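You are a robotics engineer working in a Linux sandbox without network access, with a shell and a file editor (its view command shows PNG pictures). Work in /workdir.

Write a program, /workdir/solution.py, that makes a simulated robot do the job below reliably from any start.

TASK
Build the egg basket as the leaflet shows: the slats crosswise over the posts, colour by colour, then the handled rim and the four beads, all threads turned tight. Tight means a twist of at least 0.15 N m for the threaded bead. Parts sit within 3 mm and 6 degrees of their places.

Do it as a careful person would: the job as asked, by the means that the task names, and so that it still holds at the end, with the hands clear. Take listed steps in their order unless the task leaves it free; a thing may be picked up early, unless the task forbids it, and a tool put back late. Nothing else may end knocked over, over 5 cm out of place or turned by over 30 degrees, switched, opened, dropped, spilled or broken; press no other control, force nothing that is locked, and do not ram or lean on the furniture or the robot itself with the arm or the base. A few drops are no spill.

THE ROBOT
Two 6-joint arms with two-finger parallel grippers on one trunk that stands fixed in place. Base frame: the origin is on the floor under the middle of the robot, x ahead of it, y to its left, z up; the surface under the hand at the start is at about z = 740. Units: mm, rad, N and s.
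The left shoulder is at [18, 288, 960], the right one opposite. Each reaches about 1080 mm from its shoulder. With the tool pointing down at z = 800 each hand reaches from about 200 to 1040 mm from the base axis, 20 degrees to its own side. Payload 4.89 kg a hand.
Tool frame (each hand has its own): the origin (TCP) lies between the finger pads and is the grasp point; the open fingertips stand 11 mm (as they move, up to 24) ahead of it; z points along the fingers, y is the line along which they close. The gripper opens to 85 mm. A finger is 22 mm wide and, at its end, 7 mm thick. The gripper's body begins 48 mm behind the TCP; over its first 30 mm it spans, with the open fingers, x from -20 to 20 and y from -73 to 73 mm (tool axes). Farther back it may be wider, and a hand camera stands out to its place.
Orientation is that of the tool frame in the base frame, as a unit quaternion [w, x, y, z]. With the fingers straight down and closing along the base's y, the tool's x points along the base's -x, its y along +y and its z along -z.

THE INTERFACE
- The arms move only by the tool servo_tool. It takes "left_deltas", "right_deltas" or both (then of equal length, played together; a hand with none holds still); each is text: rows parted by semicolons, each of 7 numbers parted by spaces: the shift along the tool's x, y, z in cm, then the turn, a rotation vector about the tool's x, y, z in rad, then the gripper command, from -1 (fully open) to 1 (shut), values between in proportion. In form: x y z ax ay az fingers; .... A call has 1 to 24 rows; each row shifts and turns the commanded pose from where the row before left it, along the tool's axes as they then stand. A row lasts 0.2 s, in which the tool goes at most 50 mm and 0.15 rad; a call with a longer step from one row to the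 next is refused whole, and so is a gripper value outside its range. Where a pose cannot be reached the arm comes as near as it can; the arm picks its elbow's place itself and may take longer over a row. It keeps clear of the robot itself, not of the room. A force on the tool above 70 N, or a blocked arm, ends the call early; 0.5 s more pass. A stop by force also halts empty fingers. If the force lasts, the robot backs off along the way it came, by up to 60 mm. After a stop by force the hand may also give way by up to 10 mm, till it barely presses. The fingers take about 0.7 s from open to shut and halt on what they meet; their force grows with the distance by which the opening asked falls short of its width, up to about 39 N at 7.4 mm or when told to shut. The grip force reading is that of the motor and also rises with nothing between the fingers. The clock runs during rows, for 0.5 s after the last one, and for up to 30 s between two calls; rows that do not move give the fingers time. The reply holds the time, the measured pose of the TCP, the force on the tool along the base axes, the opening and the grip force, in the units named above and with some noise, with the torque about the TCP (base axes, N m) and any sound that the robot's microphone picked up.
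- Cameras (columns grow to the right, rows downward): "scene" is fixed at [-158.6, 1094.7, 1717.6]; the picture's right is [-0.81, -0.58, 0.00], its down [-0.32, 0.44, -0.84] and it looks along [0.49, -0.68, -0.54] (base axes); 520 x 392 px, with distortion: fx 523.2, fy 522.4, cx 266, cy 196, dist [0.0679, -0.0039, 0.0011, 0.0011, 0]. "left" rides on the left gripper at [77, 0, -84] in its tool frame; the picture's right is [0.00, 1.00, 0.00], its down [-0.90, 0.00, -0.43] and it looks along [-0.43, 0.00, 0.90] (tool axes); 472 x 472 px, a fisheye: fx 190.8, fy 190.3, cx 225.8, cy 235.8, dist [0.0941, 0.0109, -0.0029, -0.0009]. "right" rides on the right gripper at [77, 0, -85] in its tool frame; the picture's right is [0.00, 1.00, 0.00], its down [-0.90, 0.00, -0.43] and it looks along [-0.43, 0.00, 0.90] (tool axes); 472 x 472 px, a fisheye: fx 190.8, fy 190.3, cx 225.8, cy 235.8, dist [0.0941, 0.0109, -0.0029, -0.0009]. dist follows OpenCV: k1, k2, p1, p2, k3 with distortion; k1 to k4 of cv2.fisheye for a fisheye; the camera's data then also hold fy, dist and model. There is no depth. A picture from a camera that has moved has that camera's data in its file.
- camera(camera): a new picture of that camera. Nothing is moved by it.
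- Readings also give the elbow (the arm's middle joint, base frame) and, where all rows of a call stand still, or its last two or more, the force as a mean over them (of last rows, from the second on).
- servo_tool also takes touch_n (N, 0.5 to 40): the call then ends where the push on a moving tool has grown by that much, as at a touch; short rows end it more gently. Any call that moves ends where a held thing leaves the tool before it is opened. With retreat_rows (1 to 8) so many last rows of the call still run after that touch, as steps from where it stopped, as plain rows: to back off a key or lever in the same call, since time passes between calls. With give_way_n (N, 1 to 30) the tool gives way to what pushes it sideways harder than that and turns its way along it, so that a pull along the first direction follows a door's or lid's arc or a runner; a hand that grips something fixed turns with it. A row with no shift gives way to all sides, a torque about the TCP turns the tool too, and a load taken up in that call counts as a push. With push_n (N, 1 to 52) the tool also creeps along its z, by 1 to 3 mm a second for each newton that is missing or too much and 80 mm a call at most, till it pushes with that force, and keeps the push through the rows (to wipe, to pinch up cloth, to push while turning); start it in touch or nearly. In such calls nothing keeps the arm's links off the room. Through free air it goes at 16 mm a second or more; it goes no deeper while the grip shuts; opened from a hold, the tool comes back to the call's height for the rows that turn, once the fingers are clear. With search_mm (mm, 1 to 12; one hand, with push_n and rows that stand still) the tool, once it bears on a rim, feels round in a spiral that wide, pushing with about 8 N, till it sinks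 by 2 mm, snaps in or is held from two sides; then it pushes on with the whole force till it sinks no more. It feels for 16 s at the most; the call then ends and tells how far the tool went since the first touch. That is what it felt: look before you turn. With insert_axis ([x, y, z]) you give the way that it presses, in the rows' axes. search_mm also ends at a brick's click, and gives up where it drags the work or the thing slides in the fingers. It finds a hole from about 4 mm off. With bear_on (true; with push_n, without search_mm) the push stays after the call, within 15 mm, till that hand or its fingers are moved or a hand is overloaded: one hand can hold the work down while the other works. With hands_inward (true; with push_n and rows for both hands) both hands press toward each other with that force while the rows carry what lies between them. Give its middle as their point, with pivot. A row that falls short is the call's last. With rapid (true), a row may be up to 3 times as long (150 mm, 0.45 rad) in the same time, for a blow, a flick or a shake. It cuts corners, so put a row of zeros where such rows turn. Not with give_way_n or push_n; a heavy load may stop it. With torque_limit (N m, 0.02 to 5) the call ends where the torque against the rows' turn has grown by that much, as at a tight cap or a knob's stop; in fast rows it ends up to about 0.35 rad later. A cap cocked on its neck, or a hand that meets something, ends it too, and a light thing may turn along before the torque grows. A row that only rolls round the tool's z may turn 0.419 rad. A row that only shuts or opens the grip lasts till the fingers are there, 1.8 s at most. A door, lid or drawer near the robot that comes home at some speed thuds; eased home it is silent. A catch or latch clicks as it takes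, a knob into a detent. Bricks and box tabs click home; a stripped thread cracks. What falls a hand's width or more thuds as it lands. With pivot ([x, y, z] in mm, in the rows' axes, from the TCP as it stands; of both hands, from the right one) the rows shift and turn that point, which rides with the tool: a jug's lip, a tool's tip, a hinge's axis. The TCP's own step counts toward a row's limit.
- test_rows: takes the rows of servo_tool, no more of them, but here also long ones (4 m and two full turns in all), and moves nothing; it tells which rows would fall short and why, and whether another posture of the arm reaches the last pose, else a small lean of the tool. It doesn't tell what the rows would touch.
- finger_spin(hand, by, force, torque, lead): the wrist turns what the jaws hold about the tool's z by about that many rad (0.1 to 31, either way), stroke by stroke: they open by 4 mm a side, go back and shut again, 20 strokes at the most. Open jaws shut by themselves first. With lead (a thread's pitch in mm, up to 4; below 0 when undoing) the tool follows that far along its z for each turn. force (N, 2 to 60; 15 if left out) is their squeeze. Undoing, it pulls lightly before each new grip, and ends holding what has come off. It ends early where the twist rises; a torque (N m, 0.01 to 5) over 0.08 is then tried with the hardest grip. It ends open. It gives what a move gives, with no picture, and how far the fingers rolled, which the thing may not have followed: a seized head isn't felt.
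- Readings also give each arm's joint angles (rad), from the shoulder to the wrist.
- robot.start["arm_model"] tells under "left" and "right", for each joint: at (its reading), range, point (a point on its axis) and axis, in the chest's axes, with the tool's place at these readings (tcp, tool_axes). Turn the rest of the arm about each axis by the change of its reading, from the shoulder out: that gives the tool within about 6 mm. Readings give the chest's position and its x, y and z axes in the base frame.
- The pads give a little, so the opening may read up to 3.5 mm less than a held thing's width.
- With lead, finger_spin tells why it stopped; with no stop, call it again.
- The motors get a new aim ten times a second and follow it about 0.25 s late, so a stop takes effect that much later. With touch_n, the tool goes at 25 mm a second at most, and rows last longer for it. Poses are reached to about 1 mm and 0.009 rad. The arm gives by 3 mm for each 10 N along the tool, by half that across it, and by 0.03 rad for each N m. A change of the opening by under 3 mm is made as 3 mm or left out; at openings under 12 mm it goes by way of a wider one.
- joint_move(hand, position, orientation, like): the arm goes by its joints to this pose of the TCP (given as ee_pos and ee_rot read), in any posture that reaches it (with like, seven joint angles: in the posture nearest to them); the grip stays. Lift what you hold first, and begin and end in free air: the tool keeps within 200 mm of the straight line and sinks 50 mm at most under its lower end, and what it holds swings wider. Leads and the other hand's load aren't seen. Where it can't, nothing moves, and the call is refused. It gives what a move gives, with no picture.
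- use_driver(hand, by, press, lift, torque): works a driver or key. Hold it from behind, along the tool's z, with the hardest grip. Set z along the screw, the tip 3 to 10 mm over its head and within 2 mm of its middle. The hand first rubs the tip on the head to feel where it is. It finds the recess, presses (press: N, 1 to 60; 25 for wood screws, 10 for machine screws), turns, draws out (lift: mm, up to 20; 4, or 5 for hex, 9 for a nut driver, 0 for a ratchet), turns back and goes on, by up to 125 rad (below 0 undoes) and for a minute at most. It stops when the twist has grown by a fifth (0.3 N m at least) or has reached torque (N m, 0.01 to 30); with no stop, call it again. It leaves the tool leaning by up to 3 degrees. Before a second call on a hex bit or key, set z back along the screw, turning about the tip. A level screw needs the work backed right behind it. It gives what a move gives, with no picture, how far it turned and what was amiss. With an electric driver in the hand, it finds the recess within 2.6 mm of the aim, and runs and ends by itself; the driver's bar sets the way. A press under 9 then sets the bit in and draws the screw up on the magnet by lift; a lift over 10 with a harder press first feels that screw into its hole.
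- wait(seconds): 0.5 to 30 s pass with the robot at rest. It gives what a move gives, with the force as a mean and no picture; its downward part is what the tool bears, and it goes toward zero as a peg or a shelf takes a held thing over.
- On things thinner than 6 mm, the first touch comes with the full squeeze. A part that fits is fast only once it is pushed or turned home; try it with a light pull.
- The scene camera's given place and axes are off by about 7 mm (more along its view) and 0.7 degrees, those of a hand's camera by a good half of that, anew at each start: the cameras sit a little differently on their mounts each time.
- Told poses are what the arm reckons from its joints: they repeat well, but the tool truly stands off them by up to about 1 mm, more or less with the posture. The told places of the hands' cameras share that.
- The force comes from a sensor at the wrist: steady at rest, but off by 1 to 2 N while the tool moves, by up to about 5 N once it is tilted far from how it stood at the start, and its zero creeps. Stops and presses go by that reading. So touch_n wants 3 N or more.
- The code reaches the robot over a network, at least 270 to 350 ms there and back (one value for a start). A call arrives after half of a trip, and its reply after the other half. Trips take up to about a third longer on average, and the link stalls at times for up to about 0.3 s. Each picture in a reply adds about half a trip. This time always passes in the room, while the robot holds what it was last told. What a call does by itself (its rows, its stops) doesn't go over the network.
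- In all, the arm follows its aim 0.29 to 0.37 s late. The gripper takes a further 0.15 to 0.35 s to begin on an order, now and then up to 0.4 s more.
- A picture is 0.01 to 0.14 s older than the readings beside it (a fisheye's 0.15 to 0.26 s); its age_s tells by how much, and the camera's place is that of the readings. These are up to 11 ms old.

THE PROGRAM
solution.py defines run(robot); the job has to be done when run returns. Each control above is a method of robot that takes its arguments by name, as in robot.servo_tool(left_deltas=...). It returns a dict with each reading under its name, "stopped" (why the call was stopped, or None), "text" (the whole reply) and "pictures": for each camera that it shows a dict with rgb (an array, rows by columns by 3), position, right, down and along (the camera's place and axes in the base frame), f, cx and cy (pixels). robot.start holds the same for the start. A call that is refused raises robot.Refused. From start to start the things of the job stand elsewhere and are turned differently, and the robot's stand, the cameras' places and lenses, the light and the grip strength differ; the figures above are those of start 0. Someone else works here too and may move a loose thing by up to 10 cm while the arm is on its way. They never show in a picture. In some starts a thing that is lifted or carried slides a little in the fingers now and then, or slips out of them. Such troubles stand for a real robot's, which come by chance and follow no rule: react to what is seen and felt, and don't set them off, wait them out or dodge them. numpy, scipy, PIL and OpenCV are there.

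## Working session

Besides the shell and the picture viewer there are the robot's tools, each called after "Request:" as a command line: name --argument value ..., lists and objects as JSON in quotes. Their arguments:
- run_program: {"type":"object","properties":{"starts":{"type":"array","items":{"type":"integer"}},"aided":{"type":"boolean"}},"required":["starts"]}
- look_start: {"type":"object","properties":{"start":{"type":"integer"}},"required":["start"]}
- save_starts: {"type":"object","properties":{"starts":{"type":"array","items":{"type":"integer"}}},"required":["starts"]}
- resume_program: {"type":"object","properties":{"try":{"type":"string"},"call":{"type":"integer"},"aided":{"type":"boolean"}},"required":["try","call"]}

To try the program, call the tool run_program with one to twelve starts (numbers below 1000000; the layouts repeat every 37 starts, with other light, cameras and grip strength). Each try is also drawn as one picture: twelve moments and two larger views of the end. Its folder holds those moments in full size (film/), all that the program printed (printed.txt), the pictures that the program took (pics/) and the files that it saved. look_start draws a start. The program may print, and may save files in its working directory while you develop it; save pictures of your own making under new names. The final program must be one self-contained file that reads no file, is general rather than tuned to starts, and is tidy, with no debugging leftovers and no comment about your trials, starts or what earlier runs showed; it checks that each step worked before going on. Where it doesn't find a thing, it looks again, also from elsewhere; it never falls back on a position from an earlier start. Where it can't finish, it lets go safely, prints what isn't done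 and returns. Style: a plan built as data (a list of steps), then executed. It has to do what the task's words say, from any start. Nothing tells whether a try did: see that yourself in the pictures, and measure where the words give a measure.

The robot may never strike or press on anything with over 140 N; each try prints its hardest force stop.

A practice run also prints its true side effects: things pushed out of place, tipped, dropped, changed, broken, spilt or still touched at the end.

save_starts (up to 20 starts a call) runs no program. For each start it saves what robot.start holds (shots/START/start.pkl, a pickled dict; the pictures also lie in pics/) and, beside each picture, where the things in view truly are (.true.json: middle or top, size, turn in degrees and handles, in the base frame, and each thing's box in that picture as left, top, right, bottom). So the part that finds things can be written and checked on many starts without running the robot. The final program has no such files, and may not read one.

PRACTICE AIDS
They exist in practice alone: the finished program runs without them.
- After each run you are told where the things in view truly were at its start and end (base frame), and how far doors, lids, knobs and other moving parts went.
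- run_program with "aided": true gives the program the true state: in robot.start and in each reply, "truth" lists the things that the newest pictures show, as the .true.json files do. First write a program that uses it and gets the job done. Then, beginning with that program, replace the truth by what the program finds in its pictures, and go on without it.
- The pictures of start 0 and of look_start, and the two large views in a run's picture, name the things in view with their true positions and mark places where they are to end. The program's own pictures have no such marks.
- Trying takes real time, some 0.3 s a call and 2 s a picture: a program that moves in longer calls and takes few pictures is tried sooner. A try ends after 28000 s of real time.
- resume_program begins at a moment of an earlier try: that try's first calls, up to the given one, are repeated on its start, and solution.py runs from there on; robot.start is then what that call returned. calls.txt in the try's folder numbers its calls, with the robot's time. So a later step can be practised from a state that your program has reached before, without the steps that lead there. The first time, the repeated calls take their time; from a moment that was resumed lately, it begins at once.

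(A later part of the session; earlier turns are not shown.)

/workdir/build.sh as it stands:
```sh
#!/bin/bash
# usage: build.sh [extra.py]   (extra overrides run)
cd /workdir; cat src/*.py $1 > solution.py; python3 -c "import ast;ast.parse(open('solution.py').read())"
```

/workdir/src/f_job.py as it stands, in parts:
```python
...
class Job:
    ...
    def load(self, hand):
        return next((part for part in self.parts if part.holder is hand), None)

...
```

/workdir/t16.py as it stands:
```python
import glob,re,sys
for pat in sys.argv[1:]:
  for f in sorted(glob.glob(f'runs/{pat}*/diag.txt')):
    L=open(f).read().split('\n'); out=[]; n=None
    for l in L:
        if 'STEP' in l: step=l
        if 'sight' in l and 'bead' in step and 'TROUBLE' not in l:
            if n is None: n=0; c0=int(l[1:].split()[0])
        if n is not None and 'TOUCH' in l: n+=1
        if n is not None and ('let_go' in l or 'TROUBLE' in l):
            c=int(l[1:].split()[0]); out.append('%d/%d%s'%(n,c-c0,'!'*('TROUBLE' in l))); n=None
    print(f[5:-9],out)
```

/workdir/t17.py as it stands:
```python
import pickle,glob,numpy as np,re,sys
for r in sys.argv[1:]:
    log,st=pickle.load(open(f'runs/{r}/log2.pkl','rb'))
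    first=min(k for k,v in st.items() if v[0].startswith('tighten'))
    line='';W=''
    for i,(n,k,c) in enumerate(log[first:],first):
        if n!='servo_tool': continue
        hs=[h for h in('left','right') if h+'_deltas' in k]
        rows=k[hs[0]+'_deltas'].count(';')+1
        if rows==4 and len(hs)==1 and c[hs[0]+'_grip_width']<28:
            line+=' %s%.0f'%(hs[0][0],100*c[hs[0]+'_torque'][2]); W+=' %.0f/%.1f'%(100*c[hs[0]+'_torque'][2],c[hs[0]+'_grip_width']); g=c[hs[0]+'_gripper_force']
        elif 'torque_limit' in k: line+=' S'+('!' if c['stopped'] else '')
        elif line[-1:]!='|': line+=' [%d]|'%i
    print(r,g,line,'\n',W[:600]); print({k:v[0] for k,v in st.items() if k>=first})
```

Request:
run_program --starts '[75,76,77,78,79,80,81,82,83,84,89,90]' --aided true

```text
start 75: the program ran to its end; ended at 1032 s after 387 calls; force stops 0; side effects: none; picture: runs/023_start75/film.png
truly, at the start (base frame, mm): basket floor board middle [692.0, -55.0, 771.0], turned -102.0 degrees; basket slat middle [596.0, 55.0, 746.0], turned 178.0 degrees; basket slat middle [642.0, -382.0, 746.0], turned -166.0 degrees; basket slat middle [711.0, -179.0, 746.0], turned 8.0 degrees; basket slat middle [562.0, 176.0, 746.0], turned 57.0 degrees; basket slat middle [776.0, 66.0, 746.0], turned 5.0 degrees; basket slat middle [686.0, -276.0, 746.0], turned 31.0 degrees; handled basket rim middle [870.0, 205.0, 789.0], turned -91.0 degrees; threaded bead middle [821.0, -111.0, 752.0], turned -132.0 degrees; threaded bead middle [840.0, -196.0, 752.0], turned 120.0 degrees; threaded bead middle [804.0, -365.0, 752.0], turned -37.0 degrees; threaded bead middle [872.0, -266.0, 752.0], turned 14.0 degrees
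truly, at the end (base frame, mm): basket floor board middle [554.0, -57.0, 771.0], turned 178.0 degrees; basket slat middle [552.0, -109.0, 755.0], turned 178.0 degrees; basket slat middle [555.0, -6.0, 755.0], turned 178.0 degrees; basket slat middle [502.0, -55.0, 767.0], turned 88.0 degrees; basket slat middle [606.0, -59.0, 767.0], turned -92.0 degrees; basket slat middle [553.0, -109.0, 779.0], turned -2.0 degrees; basket slat middle [556.0, -5.0, 779.0], turned -2.0 degrees; handled basket rim middle [554.0, -57.0, 834.0], turned -2.0 degrees; threaded bead middle [501.0, -108.0, 805.0], turned -108.0 degrees; threaded bead middle [607.0, -7.0, 805.0], turned 7.0 degrees; threaded bead middle [503.0, -4.0, 805.0], turned -97.0 degrees; threaded bead middle [605.0, -111.0, 805.0], turned 82.0 degrees; pincushion middle [713.0, 590.0, 758.0], turned 90.0 degrees
The basket is built and all four beads are tight.

start 76: the program ran to its end; ended at 1047 s after 387 calls; force stops 0; side effects: none; picture: runs/023_start76/film.png
truly, at the start (base frame, mm): basket floor board middle [888.0, 37.0, 771.0], turned -173.0 degrees; basket slat middle [609.0, 75.0, 746.0], turned 80.0 degrees; basket slat middle [697.0, -318.0, 746.0], turned -127.0 degrees; basket slat middle [714.0, -105.0, 746.0], turned 155.0 degrees; basket slat middle [690.0, 310.0, 746.0], turned 145.0 degrees; basket slat middle [712.0, 162.0, 746.0], turned -19.0 degrees; basket slat middle [779.0, -218.0, 746.0], turned -6.0 degrees; handled basket rim middle [906.0, 264.0, 789.0], turned -86.0 degrees; threaded bead middle [818.0, -80.0, 752.0], turned 161.0 degrees; threaded bead middle [899.0, -118.0, 752.0], turned -107.0 degrees; threaded bead middle [935.0,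 -232.0, 752.0], turned 150.0 degrees; threaded bead middle [951.0, -77.0, 752.0], turned -66.0 degrees
truly, at the end (base frame, mm): basket floor board middle [479.0, -3.0, 771.0], turned 178.0 degrees; basket slat middle [478.0, -54.0, 755.0], turned -1.0 degrees; basket slat middle [480.0, 50.0, 755.0], turned 179.0 degrees; basket slat middle [531.0, -4.0, 767.0], turned -91.0 degrees; basket slat middle [427.0, -2.0, 767.0], turned 89.0 degrees; basket slat middle [481.0, 50.0, 779.0], turned -2.0 degrees; basket slat middle [478.0, -55.0, 779.0], turned -1.0 degrees; handled basket rim middle [479.0, -3.0, 834.0], turned -1.0 degrees; threaded bead middle [428.0, 51.0, 805.0], turned 97.0 degrees; threaded bead middle [532.0, 48.0, 805.0], turned 146.0 degrees; threaded bead middle [529.0, -56.0, 805.0], turned -139.0 degrees; threaded bead middle [426.0, -53.0, 805.0], turned -42.0 degrees
The basket is built and all four beads are tight.

start 77: the program ran to its end; ended at 1210 s after 465 calls; force stops 0; side effects: none; picture: runs/023_start77/film.png
truly, at the start (base frame, mm): basket floor board middle [767.0, -82.0, 771.0], turned -93.0 degrees; basket slat middle [634.0, -53.0, 746.0], turned -121.0 degrees; basket slat middle [770.0, -404.0, 746.0], turned -14.0 degrees; basket slat middle [652.0, -199.0, 746.0], turned -17.0 degrees; basket slat middle [650.0, 156.0, 746.0], turned 17.0 degrees; basket slat middle [783.0, 29.0, 746.0], turned 1.0 degrees; basket slat middle [750.0, -265.0, 746.0], turned -11.0 degrees; handled basket rim middle [957.0, 88.0, 789.0], turned -89.0 degrees; threaded bead middle [908.0, -91.0, 752.0], turned 61.0 degrees; threaded bead middle [882.0, -202.0, 752.0], turned -43.0 degrees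; threaded bead middle [889.0, -396.0, 752.0], turned -103.0 degrees; threaded bead middle [873.0, -327.0, 752.0], turned -105.0 degrees
truly, at the end (base frame, mm): basket floor board middle [515.0, 15.0, 771.0], turned -2.0 degrees; basket slat middle [513.0, -37.0, 755.0], turned 178.0 degrees; basket slat middle [517.0, 66.0, 755.0], turned -2.0 degrees; basket slat middle [463.0, 17.0, 767.0], turned 88.0 degrees; basket slat middle [566.0, 13.0, 767.0], turned -92.0 degrees; basket slat middle [512.0, -37.0, 779.0], turned -2.0 degrees; basket slat middle [517.0, 67.0, 779.0], turned -2.0 degrees; handled basket rim middle [515.0, 14.0, 834.0], turned -2.0 degrees; threaded bead middle [461.0, -35.0, 805.0], turned 90.0 degrees; threaded bead middle [569.0, 65.0, 805.0], turned -149.0 degrees; threaded bead middle [465.0, 69.0, 805.0], turned -169.0 degrees; threaded bead middle [565.0, -39.0, 805.0], turned -33.0 degrees
lay the second pink slat: the right arm did not get through: stopped in row 5 (right hand): the held thing left the tool; the commanded pose is now the measured one
put on the handled rim: the white rim is not where it was
The basket is built and all four beads are tight.

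start 78: the program ran to its end; ended at 1292 s after 507 calls; force stops 0; side effects: none; picture: runs/023_start78/film.png
truly, at the start (base frame, mm): basket floor board middle [703.0, 0.0, 771.0], turned 41.0 degrees; basket slat middle [832.0, 161.0, 746.0], turned -6.0 degrees; basket slat middle [817.0, -234.0, 746.0], turned -179.0 degrees; basket slat middle [762.0, -137.0, 746.0], turned -2.0 degrees; basket slat middle [759.0, 382.0, 746.0], turned 136.0 degrees; basket slat middle [708.0, 232.0, 746.0], turned -164.0 degrees; basket slat middle [754.0, -190.0, 746.0], turned -4.0 degrees; handled basket rim middle [1003.0, 281.0, 789.0], turned 6.0 degrees; threaded bead middle [856.0, 25.0, 752.0], turned 143.0 degrees; threaded bead middle [894.0, -34.0, 752.0], turned -24.0 degrees; threaded bead middle [958.0, -191.0, 752.0], turned -158.0 degrees; threaded bead middle [966.0, -104.0, 752.0], turned 109.0 degrees
truly, at the end (base frame, mm): basket floor board middle [587.0, -6.0, 771.0], turned -3.0 degrees; basket slat middle [590.0, 46.0, 755.0], turned -3.0 degrees; basket slat middle [584.0, -57.0, 755.0], turned 177.0 degrees; basket slat middle [638.0, -9.0, 767.0], turned 87.0 degrees; basket slat middle [535.0, -3.0, 767.0], turned 87.0 degrees; basket slat middle [590.0, 46.0, 779.0], turned 177.0 degrees; basket slat middle [584.0, -58.0, 779.0], turned -3.0 degrees; handled basket rim middle [587.0, -6.0, 834.0], turned -3.0 degrees; threaded bead middle [538.0, 49.0, 805.0], turned 107.0 degrees; threaded bead middle [636.0, -60.0, 805.0], turned 53.0 degrees; threaded bead middle [533.0, -55.0, 805.0], turned -121.0 degrees; threaded bead middle [641.0, 44.0, 805.0], turned -32.0 degrees; pincushion middle [813.0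, 640.0, 758.0], turned 90.0 degrees
put on the handled rim: the left arm did not get through: stopped in row 6 (left hand): the held thing left the tool; the commanded pose is now the measured one
put on the handled rim: the left arm did not get through: stopped in row 7 (left hand): the held thing left the tool; the commanded pose is now the measured one
put on the handled rim: the left arm did not get through: stopped in row 7 (left hand): the held thing left the tool; the commanded pose is now the measured one
The basket is built and all four beads are tight.

start 79: the program ran to its end; ended at 1083 s after 417 calls; force stops 0; side effects: none; picture: runs/023_start79/film.png
truly, at the start (base frame, mm): basket floor board middle [884.0, 60.0, 771.0], turned 180.0 degrees; basket slat middle [685.0, 90.0, 746.0], turned 155.0 degrees; basket slat middle [727.0, -311.0, 746.0], turned 9.0 degrees; basket slat middle [656.0, -122.0, 746.0], turned -24.0 degrees; basket slat middle [654.0, 289.0, 746.0], turned 11.0 degrees; basket slat middle [783.0, 235.0, 746.0], turned -3.0 degrees; basket slat middle [767.0, -224.0, 746.0], turned 6.0 degrees; handled basket rim middle [959.0, 236.0, 789.0], turned 76.0 degrees; threaded bead middle [907.0, -73.0, 752.0], turned 12.0 degrees; threaded bead middle [836.0, -96.0, 752.0], turned 99.0 degrees; threaded bead middle [757.0, -136.0, 752.0], turned -8.0 degrees; threaded bead middle [907.0, -176.0, 752.0], turned -157.0 degrees
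truly, at the end (base frame, mm): basket floor board middle [510.0, 13.0, 771.0], turned 178.0 degrees; basket slat middle [508.0, -38.0, 755.0], turned 178.0 degrees; basket slat middle [511.0, 65.0, 755.0], turned -2.0 degrees; basket slat middle [561.0, 12.0, 767.0], turned 88.0 degrees; basket slat middle [458.0, 15.0, 767.0], turned -92.0 degrees; basket slat middle [512.0, 65.0, 779.0], turned -2.0 degrees; basket slat middle [508.0, -39.0, 779.0], turned -2.0 degrees; handled basket rim middle [510.0, 13.0, 834.0], turned -2.0 degrees; threaded bead middle [456.0, -37.0, 805.0], turned 37.0 degrees; threaded bead middle [560.0, -41.0, 805.0], turned 170.0 degrees; threaded bead middle [459.0, 67.0, 805.0], turned -69.0 degrees; threaded bead middle [563.0, 63.0, 805.0], turned 96.0 degrees; pincushion middle [763.0, 640.0, 758.0], turned 90.0 degrees
lay the second yellow slat: the yellow slat is not where it was
The basket is built and all four beads are tight.

start 80: the program ran to its end; ended at 1325 s after 525 calls; force stops 0; side effects: none; picture: runs/023_start80/film.png
truly, at the start (base frame, mm): basket floor board middle [611.0, 10.0, 771.0], turned -88.0 degrees; basket slat middle [711.0, 111.0, 746.0], turned -3.0 degrees; basket slat middle [687.0, -348.0, 746.0], turned -173.0 degrees; basket slat middle [573.0, -116.0, 746.0], turned -156.0 degrees; basket slat middle [655.0, 258.0, 746.0], turned 10.0 degrees; basket slat middle [534.0, 166.0, 746.0], turned -20.0 degrees; basket slat middle [618.0, -220.0, 746.0], turned 18.0 degrees; handled basket rim middle [813.0, 245.0, 789.0], turned -94.0 degrees; threaded bead middle [754.0, -98.0, 752.0], turned -78.0 degrees; threaded bead middle [819.0, -166.0, 752.0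], turned -86.0 degrees; threaded bead middle [821.0, -297.0, 752.0], turned 159.0 degrees; threaded bead middle [865.0, -59.0, 752.0], turned 6.0 degrees
truly, at the end (base frame, mm): basket floor board middle [527.0, 13.0, 771.0], turned -5.0 degrees; basket slat middle [522.0, -39.0, 755.0], turned -5.0 degrees; basket slat middle [531.0, 65.0, 755.0], turned 175.0 degrees; basket slat middle [578.0, 8.0, 767.0], turned -95.0 degrees; basket slat middle [475.0, 18.0, 767.0], turned -95.0 degrees; basket slat middle [532.0, 64.0, 779.0], turned -5.0 degrees; basket slat middle [522.0, -39.0, 779.0], turned -5.0 degrees; handled basket rim middle [527.0, 13.0, 834.0], turned 175.0 degrees; threaded bead middle [583.0, 60.0, 805.0], turned -165.0 degrees; threaded bead middle [574.0, -43.0, 805.0], turned -20.0 degrees; threaded bead middle [479.0, 69.0, 805.0], turned 86.0 degrees; threaded bead middle [470.0, -34.0, 805.0], turned -6.0 degrees; pincushion middle [663.0, 640.0, 758.0], turned 90.0 degrees
The basket is built and all four beads are tight.

start 81: the program ran to its end; ended at 1008 s after 382 calls; force stops 0; side effects: none; picture: runs/023_start81/film.png
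truly, at the start (base frame, mm): basket floor board middle [840.0, 23.0, 771.0], turned 72.0 degrees; basket slat middle [597.0, 96.0, 746.0], turned -110.0 degrees; basket slat middle [705.0, -320.0, 746.0], turned 179.0 degrees; basket slat middle [720.0, -118.0, 746.0], turned 155.0 degrees; basket slat middle [597.0, 309.0, 746.0], turned -5.0 degrees; basket slat middle [750.0, 229.0, 746.0], turned -22.0 degrees; basket slat middle [655.0, -208.0, 746.0], turned -12.0 degrees; handled basket rim middle [935.0, 247.0, 789.0], turned -99.0 degrees; threaded bead middle [830.0, -117.0, 752.0], turned 176.0 degrees; threaded bead middle [919.0, -162.0, 752.0], turned 179.0 degrees; threaded bead middle [803.0, -284.0, 752.0], turned -165.0 degrees; threaded bead middle [866.0, -193.0, 752.0], turned -102.0 degrees
truly, at the end (base frame, mm): basket floor board middle [537.0, -74.0, 771.0], turned -2.0 degrees; basket slat middle [536.0, -126.0, 755.0], turned 178.0 degrees; basket slat middle [539.0, -22.0, 755.0], turned 178.0 degrees; basket slat middle [589.0, -76.0, 767.0], turned -91.0 degrees; basket slat middle [485.0, -73.0, 767.0], turned -92.0 degrees; basket slat middle [535.0, -126.0, 779.0], turned -1.0 degrees; basket slat middle [538.0, -22.0, 779.0], turned -2.0 degrees; handled basket rim middle [537.0, -75.0, 834.0], turned 179.0 degrees; threaded bead middle [590.0, -24.0, 805.0], turned 73.0 degrees; threaded bead middle [484.0, -125.0, 805.0], turned -152.0 degrees; threaded bead middle [486.0, -21.0, 805.0], turned 134.0 degrees; threaded bead middle [588.0, -128.0, 805.0], turned -30.0 degrees
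The basket is built and all four beads are tight.

start 82: the program ran to its end; ended at 1168 s after 454 calls; force stops 0; side effects: none; picture: runs/023_start82/film.png
truly, at the start (base frame, mm): basket floor board middle [715.0, 21.0, 771.0], turned -79.0 degrees; basket slat middle [754.0, 140.0, 746.0], turned 12.0 degrees; basket slat middle [761.0, -222.0, 746.0], turned 177.0 degrees; basket slat middle [717.0, -97.0, 746.0], turned 3.0 degrees; basket slat middle [688.0, 285.0, 746.0], turned -1.0 degrees; basket slat middle [736.0, 222.0, 746.0], turned -4.0 degrees; basket slat middle [806.0, -147.0, 746.0], turned 10.0 degrees; handled basket rim middle [913.0, 223.0, 789.0], turned -78.0 degrees; threaded bead middle [923.0, -45.0, 752.0], turned -63.0 degrees; threaded bead middle [895.0, -221.0, 752.0], turned 75.0 degrees; threaded bead middle [807.0, -318.0, 752.0], turned 132.0 degrees; threaded bead middle [891.0, -91.0, 752.0], turned 90.0 degrees
truly, at the end (base frame, mm): basket floor board middle [557.0, 17.0, 771.0], turned -4.0 degrees; basket slat middle [560.0, 68.0, 755.0], turned -4.0 degrees; basket slat middle [554.0, -36.0, 755.0], turned 176.0 degrees; basket slat middle [609.0, 13.0, 767.0], turned 86.0 degrees; basket slat middle [505.0, 19.0, 767.0], turned -94.0 degrees; basket slat middle [560.0, 68.0, 779.0], turned -4.0 degrees; basket slat middle [554.0, -35.0, 779.0], turned -4.0 degrees; handled basket rim middle [557.0, 16.0, 834.0], turned -4.0 degrees; threaded bead middle [502.0, -32.0, 805.0], turned -54.0 degrees; threaded bead middle [606.0, -39.0, 805.0], turned 141.0 degrees; threaded bead middle [509.0, 72.0, 805.0], turned 65.0 degrees; threaded bead middle [613.0, 65.0, 805.0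], turned -25.0 degrees
set the floor board in place: the wood board slipped out of the fingers
put on the handled rim: the left arm did not get through: stopped in row 9 (left hand): the held thing left the tool; the commanded pose is now the measured one
The basket is built and all four beads are tight.

start 83: the program ran to its end; ended at 1034 s after 381 calls; force stops 0; side effects: none; picture: runs/023_start83/film.png
truly, at the start (base frame, mm): basket floor board middle [652.0, 30.0, 771.0], turned 114.0 degrees; basket slat middle [649.0, 155.0, 746.0], turned -2.0 degrees; basket slat middle [695.0, -324.0, 746.0], turned 42.0 degrees; basket slat middle [713.0, -96.0, 746.0], turned 177.0 degrees; basket slat middle [690.0, 327.0, 746.0], turned 25.0 degrees; basket slat middle [647.0, 227.0, 746.0], turned 18.0 degrees; basket slat middle [504.0, -171.0, 746.0], turned 59.0 degrees; handled basket rim middle [810.0, 204.0, 789.0], turned -89.0 degrees; threaded bead middle [798.0, 0.0, 752.0], turned -109.0 degrees; threaded bead middle [623.0, -166.0, 752.0], turned 173.0 degrees; threaded bead middle [818.0, -308.0, 752.0], turned 66.0 degrees; threaded bead middle [750.0, -182.0, 752.0], turned -152.0 degrees
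truly, at the end (base frame, mm): basket floor board middle [556.0, 17.0, 771.0], turned 178.0 degrees; basket slat middle [558.0, 68.0, 755.0], turned -1.0 degrees; basket slat middle [555.0, -35.0, 755.0], turned -1.0 degrees; basket slat middle [608.0, 16.0, 767.0], turned -92.0 degrees; basket slat middle [504.0, 18.0, 767.0], turned -91.0 degrees; basket slat middle [557.0, 68.0, 779.0], turned -1.0 degrees; basket slat middle [554.0, -36.0, 779.0], turned -1.0 degrees; handled basket rim middle [556.0, 16.0, 834.0], turned -1.0 degrees; threaded bead middle [610.0, 67.0, 805.0], turned 167.0 degrees; threaded bead middle [503.0, -34.0, 805.0], turned -153.0 degrees; threaded bead middle [506.0, 70.0, 805.0], turned 1.0 degrees; threaded bead middle [607.0, -37.0, 805.0], turned -71.0 degrees
The basket is built and all four beads are tight.

start 84: the program ran to its end; ended at 1123 s after 423 calls; force stops 0; side effects: none; picture: runs/023_start84/film.png
truly, at the start (base frame, mm): basket floor board middle [653.0, 22.0, 771.0], turned -88.0 degrees; basket slat middle [478.0, 94.0, 746.0], turned 110.0 degrees; basket slat middle [606.0, -317.0, 746.0], turned 123.0 degrees; basket slat middle [470.0, -99.0, 746.0], turned 50.0 degrees; basket slat middle [524.0, 290.0, 746.0], turned 149.0 degrees; basket slat middle [641.0, 129.0, 746.0], turned -2.0 degrees; basket slat middle [683.0, -228.0, 746.0], turned 5.0 degrees; handled basket rim middle [805.0, 264.0, 789.0], turned -84.0 degrees; threaded bead middle [758.0, 56.0, 752.0], turned 162.0 degrees; threaded bead middle [672.0, -85.0, 752.0], turned -166.0 degrees; threaded bead middle [681.0, -168.0, 752.0], turned -91.0 degrees; threaded bead middle [749.0, -163.0, 752.0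], turned -143.0 degrees
truly, at the end (base frame, mm): basket floor board middle [612.0, 11.0, 771.0], turned -170.0 degrees; basket slat middle [621.0, -41.0, 755.0], turned -170.0 degrees; basket slat middle [603.0, 62.0, 755.0], turned -170.0 degrees; basket slat middle [662.0, 19.0, 767.0], turned 101.0 degrees; basket slat middle [560.0, 1.0, 767.0], turned 100.0 degrees; basket slat middle [620.0, -40.0, 779.0], turned 11.0 degrees; basket slat middle [602.0, 62.0, 779.0], turned 11.0 degrees; handled basket rim middle [611.0, 10.0, 834.0], turned 11.0 degrees; threaded bead middle [551.0, 52.0, 805.0], turned 127.0 degrees; threaded bead middle [570.0, -50.0, 805.0], turned 141.0 degrees; threaded bead middle [653.0, 71.0, 805.0], turned 155.0 degrees; threaded bead middle [672.0, -31.0, 805.0], turned -59.0 degrees
start the far right bead: the blue bead is not where it was
The basket is built and all four beads are tight.

start 89: the program ran to its end; ended at 1121 s after 425 calls; force stops 0; side effects: none; picture: runs/023_start89/film.png
truly, at the start (base frame, mm): basket floor board middle [768.0, 31.0, 771.0], turned -4.0 degrees; basket slat middle [584.0, 110.0, 746.0], turned -172.0 degrees; basket slat middle [595.0, -264.0, 746.0], turned 20.0 degrees; basket slat middle [570.0, -113.0, 746.0], turned -28.0 degrees; basket slat middle [678.0, 299.0, 746.0], turned 5.0 degrees; basket slat middle [733.0, 136.0, 746.0], turned -4.0 degrees; basket slat middle [756.0, -198.0, 746.0], turned 10.0 degrees; handled basket rim middle [854.0, 250.0, 789.0], turned 92.0 degrees; threaded bead middle [900.0, -7.0, 752.0], turned 136.0 degrees; threaded bead middle [841.0, -262.0, 752.0], turned 178.0 degrees; threaded bead middle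 [785.0, -285.0, 752.0], turned -28.0 degrees; threaded bead middle [886.0, -84.0, 752.0], turned 8.0 degrees
truly, at the end (base frame, mm): basket floor board middle [691.0, -13.0, 771.0], turned -1.0 degrees; basket slat middle [690.0, -65.0, 755.0], turned 179.0 degrees; basket slat middle [693.0, 39.0, 755.0], turned -1.0 degrees; basket slat middle [744.0, -14.0, 767.0], turned 89.0 degrees; basket slat middle [639.0, -11.0, 767.0], turned -91.0 degrees; basket slat middle [692.0, 39.0, 779.0], turned -1.0 degrees; basket slat middle [690.0, -65.0, 779.0], turned -1.0 degrees; handled basket rim middle [691.0, -12.0, 834.0], turned 179.0 degrees; threaded bead middle [638.0, -64.0, 805.0], turned -163.0 degrees; threaded bead middle [742.0, -66.0, 805.0], turned -110.0 degrees; threaded bead middle [640.0, 40.0, 805.0], turned -88.0 degrees; threaded bead middle [744.0, 38.0, 805.0], turned -99.0 degrees; pincushion middle [713.0, 640.0, 758.0], turned 90.0 degrees
lay the first green slat: the right arm did not get through: stopped in row 4 (right hand): the held thing left the tool; the commanded pose is now the measured one
The basket is built and all four beads are tight.

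start 90: the program ran to its end; ended at 1126 s after 444 calls; force stops 0; side effects: none; picture: runs/023_start90/film.png
truly, at the start (base frame, mm): basket floor board middle [736.0, 18.0, 771.0], turned 179.0 degrees; basket slat middle [790.0, 143.0, 746.0], turned 7.0 degrees; basket slat middle [748.0, -376.0, 746.0], turned 122.0 degrees; basket slat middle [737.0, -120.0, 746.0], turned -11.0 degrees; basket slat middle [768.0, 255.0, 746.0], turned -7.0 degrees; basket slat middle [707.0, 199.0, 746.0], turned 6.0 degrees; basket slat middle [747.0, -180.0, 746.0], turned 7.0 degrees; handled basket rim middle [942.0, 240.0, 789.0], turned -94.0 degrees; threaded bead middle [903.0, 19.0, 752.0], turned -110.0 degrees; threaded bead middle [883.0, -102.0, 752.0], turned 78.0 degrees; threaded bead middle [855.0, -177.0, 752.0], turned 100.0 degrees; threaded bead middle [941.0, -113.0, 752.0], turned -80.0 degrees
truly, at the end (base frame, mm): basket floor board middle [578.0, 3.0, 771.0], turned 179.0 degrees; basket slat middle [577.0, -48.0, 755.0], turned -1.0 degrees; basket slat middle [580.0, 56.0, 755.0], turned 179.0 degrees; basket slat middle [631.0, 3.0, 767.0], turned 89.0 degrees; basket slat middle [527.0, 5.0, 767.0], turned -91.0 degrees; basket slat middle [579.0, 55.0, 779.0], turned 0.0 degrees; basket slat middle [577.0, -48.0, 779.0], turned -1.0 degrees; handled basket rim middle [578.0, 3.0, 834.0], turned 179.0 degrees; threaded bead middle [631.0, 54.0, 805.0], turned 175.0 degrees; threaded bead middle [629.0, -50.0, 805.0], turned 155.0 degrees; threaded bead middle [527.0, 56.0, 805.0], turned 41.0 degrees; threaded bead middle [525.0, -48.0, 805.0], turned -73.0 degrees
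The basket is built and all four beads are tight.
```

```bash
cd /workdir; sed -n '/STEP put on the handled/,/STEP start the near left/p' runs/023_start78/diag.txt | cut -c1-200; echo; sed -n '/STEP set the floor/,/STEP lay the first green/p' runs/023_start82/diag.txt | cut -c1-200; for s in 75 76 77 78 79 80 81 82 83 84 89 90; do echo "== $s $(python3 t17.py 023_start$s | head -1 | cut -d' ' -f2) $(grep -E 'tighten (left|right)' runs/023_start$s/diag.txt | sed -E 's/.*tighten (l|r)[a-z]* (T|F)[a-z]* zero ([-0-9.]*) (\[[^]]*\]).*/\1\2 z\3/' | tr '\n' ' ')"; done; python3 t16.py 023
```

```text
[166 384] STEP put on the handled rim
[169 393]   track white rim True [0.98] (1002.7 280.7 739.7|0.0 0.0 6.0)
[171 397]   track white rim True [0.99] (1002.7 280.7 739.7|0.0 0.0 6.0)
[174 404]   stop row 6 (left hand): the held thing left the tool
[174 404] TROUBLE in take : the left arm did not get through: stopped in row 6 (left hand): the held thing left the tool; the commanded pose is now the measured one
[192 435]   track wood board True [0.9] (587.0 -2.6 739.7|0.0 0.0 0.3)
[192 435]   find_parts wo(587 -3) wh(1008 283) bl(856 24) bl(958 -192) bl(894 -35) bl(966 -105) ag 0.90 0.96 0.91 0.92 0.92 0.92
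[195 449]   track white rim True [0.98] (1008.5 284.4 739.7|0.0 0.0 6.4)
[197 452]   track white rim True [0.98] (1008.7 284.2 739.7|0.0 0.0 6.5)
[200 459]   stop row 7 (left hand): the held thing left the tool
[200 459] TROUBLE in take : the left arm did not get through: stopped in row 7 (left hand): the held thing left the tool; the commanded pose is now the measured one
[218 492]   track wood board True [0.9] (586.9 -2.8 739.7|0.0 0.0 0.3)
[218 492]   find_parts wo(587 -3) wh(1017 285) bl(894 -35) bl(856 24) bl(966 -105) bl(959 -192) ag 0.90 0.97 0.92 0.91 0.93 0.94
[221 506]   track white rim True [0.99] (1017.2 284.8 739.7|0.0 0.0 7.2)
[223 510]   track white rim True [0.99] (1017.5 284.7 739.7|0.0 0.0 7.2)
[226 517]   stop row 7 (left hand): the held thing left the tool
[226 517] TROUBLE in take : the left arm did not get through: stopped in row 7 (left hand): the held thing left the tool; the commanded pose is now the measured one
[244 549]   track wood board True [0.87] (586.7 -2.8 739.7|0.0 0.0 0.3)
[244 549]   find_parts wo(587 -3) wh(1019 289) bl(856 23) bl(894 -36) bl(958 -192) bl(966 -105) ag 0.88 0.96 0.93 0.93 0.93 0.93
[247 563]   track white rim True [0.97] (1020.1 289.5 739.7|0.0 0.0 8.8)
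[249 567]   track white rim True [0.99] (1019.8 289.6 739.7|0.0 0.0 8.9)
[252 574]   take left white rim w16.0 f[0.2 0.4 0.6] in (36.1 -0.4 101.0|-0.4 -157.4 -0.3)
[254 581]   stop row 17 (left hand): TOUCH
[254 581]   let_go white rim off (0.9 0.5 3.4|-0.0 -0.2 0.2) [ 0.4 -0.4  2.6]
[257 584]   track white rim True [1.] (870.5 300.0 739.7|0.0 0.0 8.6)
[259 587]   track white rim True [0.98] (870.7 300.1 739.7|0.0 0.0 8.7)
[261 590]   track white rim True [0.99] (870.5 300.1 739.7|0.0 0.0 8.7)
[264 598]   take left white rim w16.0 f[ 0.2 -0.9 -1.2] in (0.3 -1.1 108.7|-0.3 -180.0 -0.2)
[267 603]   track wood board True [0.88] (587.3 -3.0 739.7|0.0 0.0 0.4)
[267 603]   sight (-0.3 -0.6 108.8|0.3 179.9 0.4) 0.96
[270 610]   sight (-0.4 -0.6 109.0|0.2 179.8 0.4) 0.98
[272 614]   stop row 9 (left hand): TOUCH
[272 614]   let_go white rim off (-0.2 0.4 -0.4|-0.0 -0.2 -0.3) [0.5 0.2 0.7]
[276 620]   track wood board True [0.95] (586.4 -2.6 739.7|0.0 0.0 0.1)
[276 620]   check_seated 0.99
[276 620] STEP start the near left bead

[40 90] STEP set the floor board in place
[43 108]   track wood board True [0.81 0.81 0.81 0.81 0.81] (714.4 19.9 739.7|0.0 0.0 101.1)
[45 112]   track wood board True [0.8  0.43 0.48 0.8  0.8 ] (714.3 20.5 739.7|0.0 0.0 101.3)
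[48 120]   take left wood board w7.6 f[ 0.5  0.4 -2. ] in (0.4 -73.9 42.9|166.2 68.7 0.0)
[50 127]   stop row 14 (left hand): the held thing left the tool
[51 129]   stop row 3 (left hand): TOUCH
[51 129] TROUBLE in set_down : the wood board slipped out of the fingers
[70 161]   find_board (564.4 17.5 739.7|0.0 0.0 -0.8) 0.88
[70 161]   find_parts wo(564 17) gr(759 -222) gr(753 140) ye(687 285) ye(716 -97) pi(735 222) pi(805 -147) wh(912 222) bl(806 -318) bl(893 -221) bl(889 -91) bl(921 -46) ag 0.88 0.99 0.99 1.00 1.00 0.9
[70 161] STEP lay the first green slat
== 75 43.0 lT z0.010 rT z0.000 lT z0.010 rT z0.000 
== 76 31.6 rT z0.020 lT z0.000 lT z-0.010 rT z0.010 
== 77 26.4 rF z-0.020 rT z-0.020 lT z0.000 rF z-0.020 rF z-0.025 rT z-0.025 lT z0.000 
== 78 31.7 lT z0.005 rT z-0.005 rT z0.010 lT z0.020 
== 79 32.0 lT z-0.010 rT z-0.015 rT z-0.020 lT z-0.010 
== 80 21.6 lT z0.020 rT z0.010 rT z0.000 lT z0.005 
== 81 27.1 rT z0.010 lT z0.010 lT z0.000 rT z0.020 
== 82 37.1 rT z-0.020 lT z0.000 lF z0.000 lT z0.000 rT z-0.020 
== 83 43.6 lT z-0.010 rT z0.000 rT z0.000 lT z-0.010 
== 84 31.3 lF z-0.015 rT z0.005 lT z-0.010 rT z0.005 lT z-0.005 
== 89 29.0 rT z0.000 lT z0.000 rT z0.000 lT z0.010 
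== 90 36.1 rT z0.020 lT z0.005 lT z0.005 rT z0.010 
023_start75 ['4/17', '1/5', '1/5', '1/5']
023_start76 ['1/5', '1/5', '1/5', '3/13']
023_start77 ['1/5', '1/5', '1/5', '1/5']
023_start78 ['1/5', '1/5', '1/5', '1/5']
023_start79 ['1/5', '1/9', '1/5', '1/5']
023_start80 ['1/5', '2/9', '3/12', '2/9']
023_start81 ['1/5', '1/5', '1/5', '1/5']
023_start82 ['1/5', '1/5', '1/5', '1/5']
023_start83 ['1/5', '3/13', '1/5', '1/5']
023_start84 ['1/5', '1/8', '4/17', '1/5']
023_start89 ['0/5', '1/5', '1/5', '0/5']
023_start90 ['3/13', '3/16', '3/17', '3/13']
```

```bash
cd /workdir && cat show.py; python3 - <<'E'
import pickle,numpy as np
log,st=pickle.load(open('runs/023_start78/log2.pkl','rb'))
for a in (171,197,223,249):
    for i in range(a,a+4):
        n,k,c=log[i]
        if n=='servo_tool' and 'left_deltas' in k:
            print(i,c['t'],k['left_deltas'].count(';')+1,c['left_ee_pos'],c['left_grip_width'],c['left_gripper_force'],c['left_wrist_force'],c['left_torque'],(c['stopped'] or '')[:40], c.get('sound'))
    print()
print(log[173][1]); print(log[173][2]['text'][-600:])
E
ls runs/023_start78/pics | wc -l; grep -n "" runs/023_start78/calls.txt | sed -n 168,178p | cut -c1-150; ls runs/023_start78/pics | grep -E "^(16[89]|17[0-9])"
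```

```text
import pickle,sys,numpy as np
from scipy.spatial.transform import Rotation as R
run,a,b=sys.argv[1],int(sys.argv[2]),int(sys.argv[3])
log,st=pickle.load(open(f'runs/{run}/log2.pkl','rb'))
def yaw(q):
    m=R.from_quat([*q[1:],q[0]]).as_matrix(); return np.degrees(np.arctan2(-m[0,1],m[1,1]))
for i in range(a,min(b,len(log))+1):
    n,k,c=log[i-1]
    if n!='servo_tool': print(i,n,k); continue
    s=f'{i} t{c["t"]:.0f} '
    for h in('left','right'):
        if h+'_deltas' in k:
            s+=f'| {h[0].upper()}{k[h+"_deltas"].count(";")+1} p{np.round(c[h+"_ee_pos"],1).tolist()} y{yaw(c[h+"_ee_rot"]):.0f} w{c[h+"_grip_width"]} F{c[h+"_wrist_force"]} T{c[h+"_torque"]} '
    print(s.replace(', ',' '),(c['stopped'] or '')[11:34])
171 399.9 4 [998.5, 280.8, 846.6] 32.8 0.0 [0.7, 0.7, 0.8] [-0.06, 0.18, -0.03]  None
172 401.7 1 [998.5, 280.8, 846.6] 16.0 31.7 [0.6, 0.0, 0.6] [0.02, 0.14, -0.01]  None
173 403.6 7 [998.5, 281.1, 922.5] 0.0 25.7 [0.6, -0.4, 0.0] [0.09, 0.11, 0.01] stopped in row 6 (left hand): the held t None
174 404.8 1 [998.5, 281.1, 922.8] 0.0 25.6 [0.9, 0.1, 0.3] [0.02, 0.16, -0.03]  None

197 455.3 4 [1003.1, 284.8, 846.8] 34.0 0.1 [1.1, -0.6, 1.1] [0.09, 0.22, 0.03]  None
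198 457.1 1 [1003.0, 284.7, 846.9] 16.0 32.0 [1.2, -0.5, 0.7] [0.06, 0.1, 0.04]  None
199 459.4 7 [1003.4, 284.3, 923.7] 0.0 25.0 [0.5, 0.0, 0.8] [0.02, 0.14, -0.03] stopped in row 7 (left hand): the held t None
200 460.6 1 [1003.4, 284.4, 923.5] 0.0 25.4 [0.6, 0.0, 0.8] [0.03, 0.15, -0.02]  None

223 512.9 4 [1012.5, 285.0, 846.6] 33.6 0.0 [0.8, 0.0, 1.3] [0.01, 0.2, 0.0]  None
224 514.7 1 [1012.4, 285.0, 846.7] 16.0 31.9 [1.1, 0.0, 1.3] [0.0, 0.25, 0.0]  None
225 516.7 7 [1012.4, 284.7, 923.8] 0.0 25.8 [1.2, 0.1, 1.3] [0.01, 0.25, -0.02] stopped in row 7 (left hand): the held t None
226 517.9 1 [1012.4, 284.7, 924.0] 0.0 25.6 [1.0, 0.0, 1.1] [0.01, 0.22, -0.02]  None

249 569.9 4 [1014.4, 288.7, 846.7] 34.4 0.0 [0.2, -0.1, 0.9] [0.04, 0.1, 0.01]  None
250 571.7 1 [1014.4, 288.7, 846.8] 16.0 31.3 [0.1, 0.0, 0.7] [0.03, 0.1, 0.01]  None
251 574.1 7 [1014.2, 289.0, 924.1] 16.0 32.4 [0.2, 0.4, 0.6] [-0.04, 0.11, -0.04]  None
252 576.5 7 [864.3, 299.4, 923.5] 16.0 31.2 [1.5, -0.9, 0.3] [0.16, 0.27, 0.06]  None

{'left_deltas': '-0.11683 0.00000 -0.27632 -0.00000 0.00000 -0.00000 1.00000;-0.71847 0.00000 -1.69935 0.00000 0.00000 0.00000 1.00000;-0.71847 0.00000 -1.69935 -0.00000 0.00000 -0.00000 1.00000;-0.71847 0.00000 -1.69935 -0.00000 0.00000 -0.00000 1.00000;-0.71847 0.00000 -1.69935 -0.00000 0.00000 -0.00000 1.00000;0.00000 0.00000 0.00000 -0.00000 0.00000 -0.00000 1.00000;0.00000 0.00000 0.00000 -0.00000 0.00000 -0.00000 1.00000'}
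 [428.9, 406.0, 1171.1]
right_ee_pos: [521.7, -480.0, 989.8]
right_ee_rot: [-0.004, -0.002, 1.0, -0.001]
right_wrist_force: [0.9, 0.0, 0.0]
right_torque: [0.03, 0.15, 0.01]
right_grip_width: 32.8
right_gripper_force: 0.1
right_joint angles: [-0.419, -0.031, 0.0, 2.002, 1.963, 1.576, -0.422]
right_elbow: [51.1, -408.1, 1385.0]
left joints allow a turn about the tool's z of: [3.142, -2.793]
chest position: [0.1, -0.1, 959.8]
chest axes: [[1.0, 0.0, -0.0001], [0.0, 1.0, 0.0], [0.0001, 0.0, 1.0]]
stopped in row 6 (left hand): the held thing left the tool; the commanded pose is now the measured one
250
168:168 393.3 s servo_tool
169:169 393.6 s camera
170:170 396.6 s servo_tool
171:171 396.9 s camera
172:172 399.9 s servo_tool
173:173 401.7 s servo_tool
174:174 403.6 s servo_tool
175:175 404.8 s servo_tool
176:176 406.4 s servo_tool
177:177 407.8 s servo_tool
178:178 409.6 s servo_tool
170_left.json
170_left.png
172_left.json
172_left.png
179_left.json
179_left.png
```

```bash
cd /workdir && ./build.sh && wc solution.py && grep -nE "open\(|pickle|truth|diag|import " solution.py; grep -n "#" solution.py | grep -v -- "-----" | cut -c1-170; md5sum solution.py; cp solution.py tmp/final_candidate.py
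```

```text
 1718  9657 80368 solution.py
6:from collections import defaultdict
7:from dataclasses import dataclass
8:from functools import cache
9:from itertools import product
11:import cv2
12:import numpy as np
13:from scipy.ndimage import gaussian_filter1d, maximum_filter1d
14:from scipy.spatial.transform import Rotation
18:# The kit. Every part has its origin in the middle of its underside.
19:POST = 52.0            # posts and holes lie this far from the middle
21:SHOULDER_TOP = 52.0    # where a wooden post ends and its threaded stud begins
27:BEAD_SEAT = 53.0       # the top of the rim's plate in the finished basket
227:BEAD_PROFILE = np.array([(8.5, -12.0), (11.6, -8.3), (12.8, -4.0),  # radius, height from the middle
639:        points = shape.points[(shape.points[:, 2] == 8) | (shape is not RIM)]  # shaded white looks like the table
835:    tool: np.ndarray    # in the part's frame
883:RIGHTING = defaultdict(lambda: [UPRIGHT], {  # pitches and rolls at which to set a stray part down, the best first
942:        self.variety = 0.0  # how far a choice may differ from the best, so that a failed one is not just repeated
1047:SURVEY_POSES = [(600, 250, 260, 0.0), (760, 330, 320, 0.45), (720, 50, 320, 0.45)]  # x, y, height, lean
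1051:AGREES = defaultdict(lambda: 0.65, {BEAD: 0.5})  # the share of its outline that a view must show of a part
1055:SEATED = {SLAT: 5.0, RIM: 3.5, BEAD: 1.5}  # a part that stops higher over its seat has missed
1059:THREAD = 6.0           # a bead's thread catches this far above its seat, and sinks 1 mm a turn
1060:STROKE = 1.245         # the roll that the handle leaves room for
1062:SNUG = 0.16            # N m: ends the quick strokes
1063:TIGHT = 0.15           # N m
1075:        self.setbacks = (Trouble, robot.Refused, ValueError)  # the last: a picture that no pose can be fitted to
1083:        self.idle_twists = defaultdict(list)  # what each wrist reads with nothing held
1131:        margin = 26 if shape is SLAT else 14  # a slat may tip in the fingers
1261:        if shape is SLAT:  # its colour alone does not tell how far it has rolled
1514:        if part.shape is BEAD:  # the fingers leave little in view but the basket's side, whose edges all look alike
1531:        # Straight over the basket the rim would hide it, and a bead could fall in.
1cb336b5782c5b03d0d3c5851d4129b5  solution.py
```

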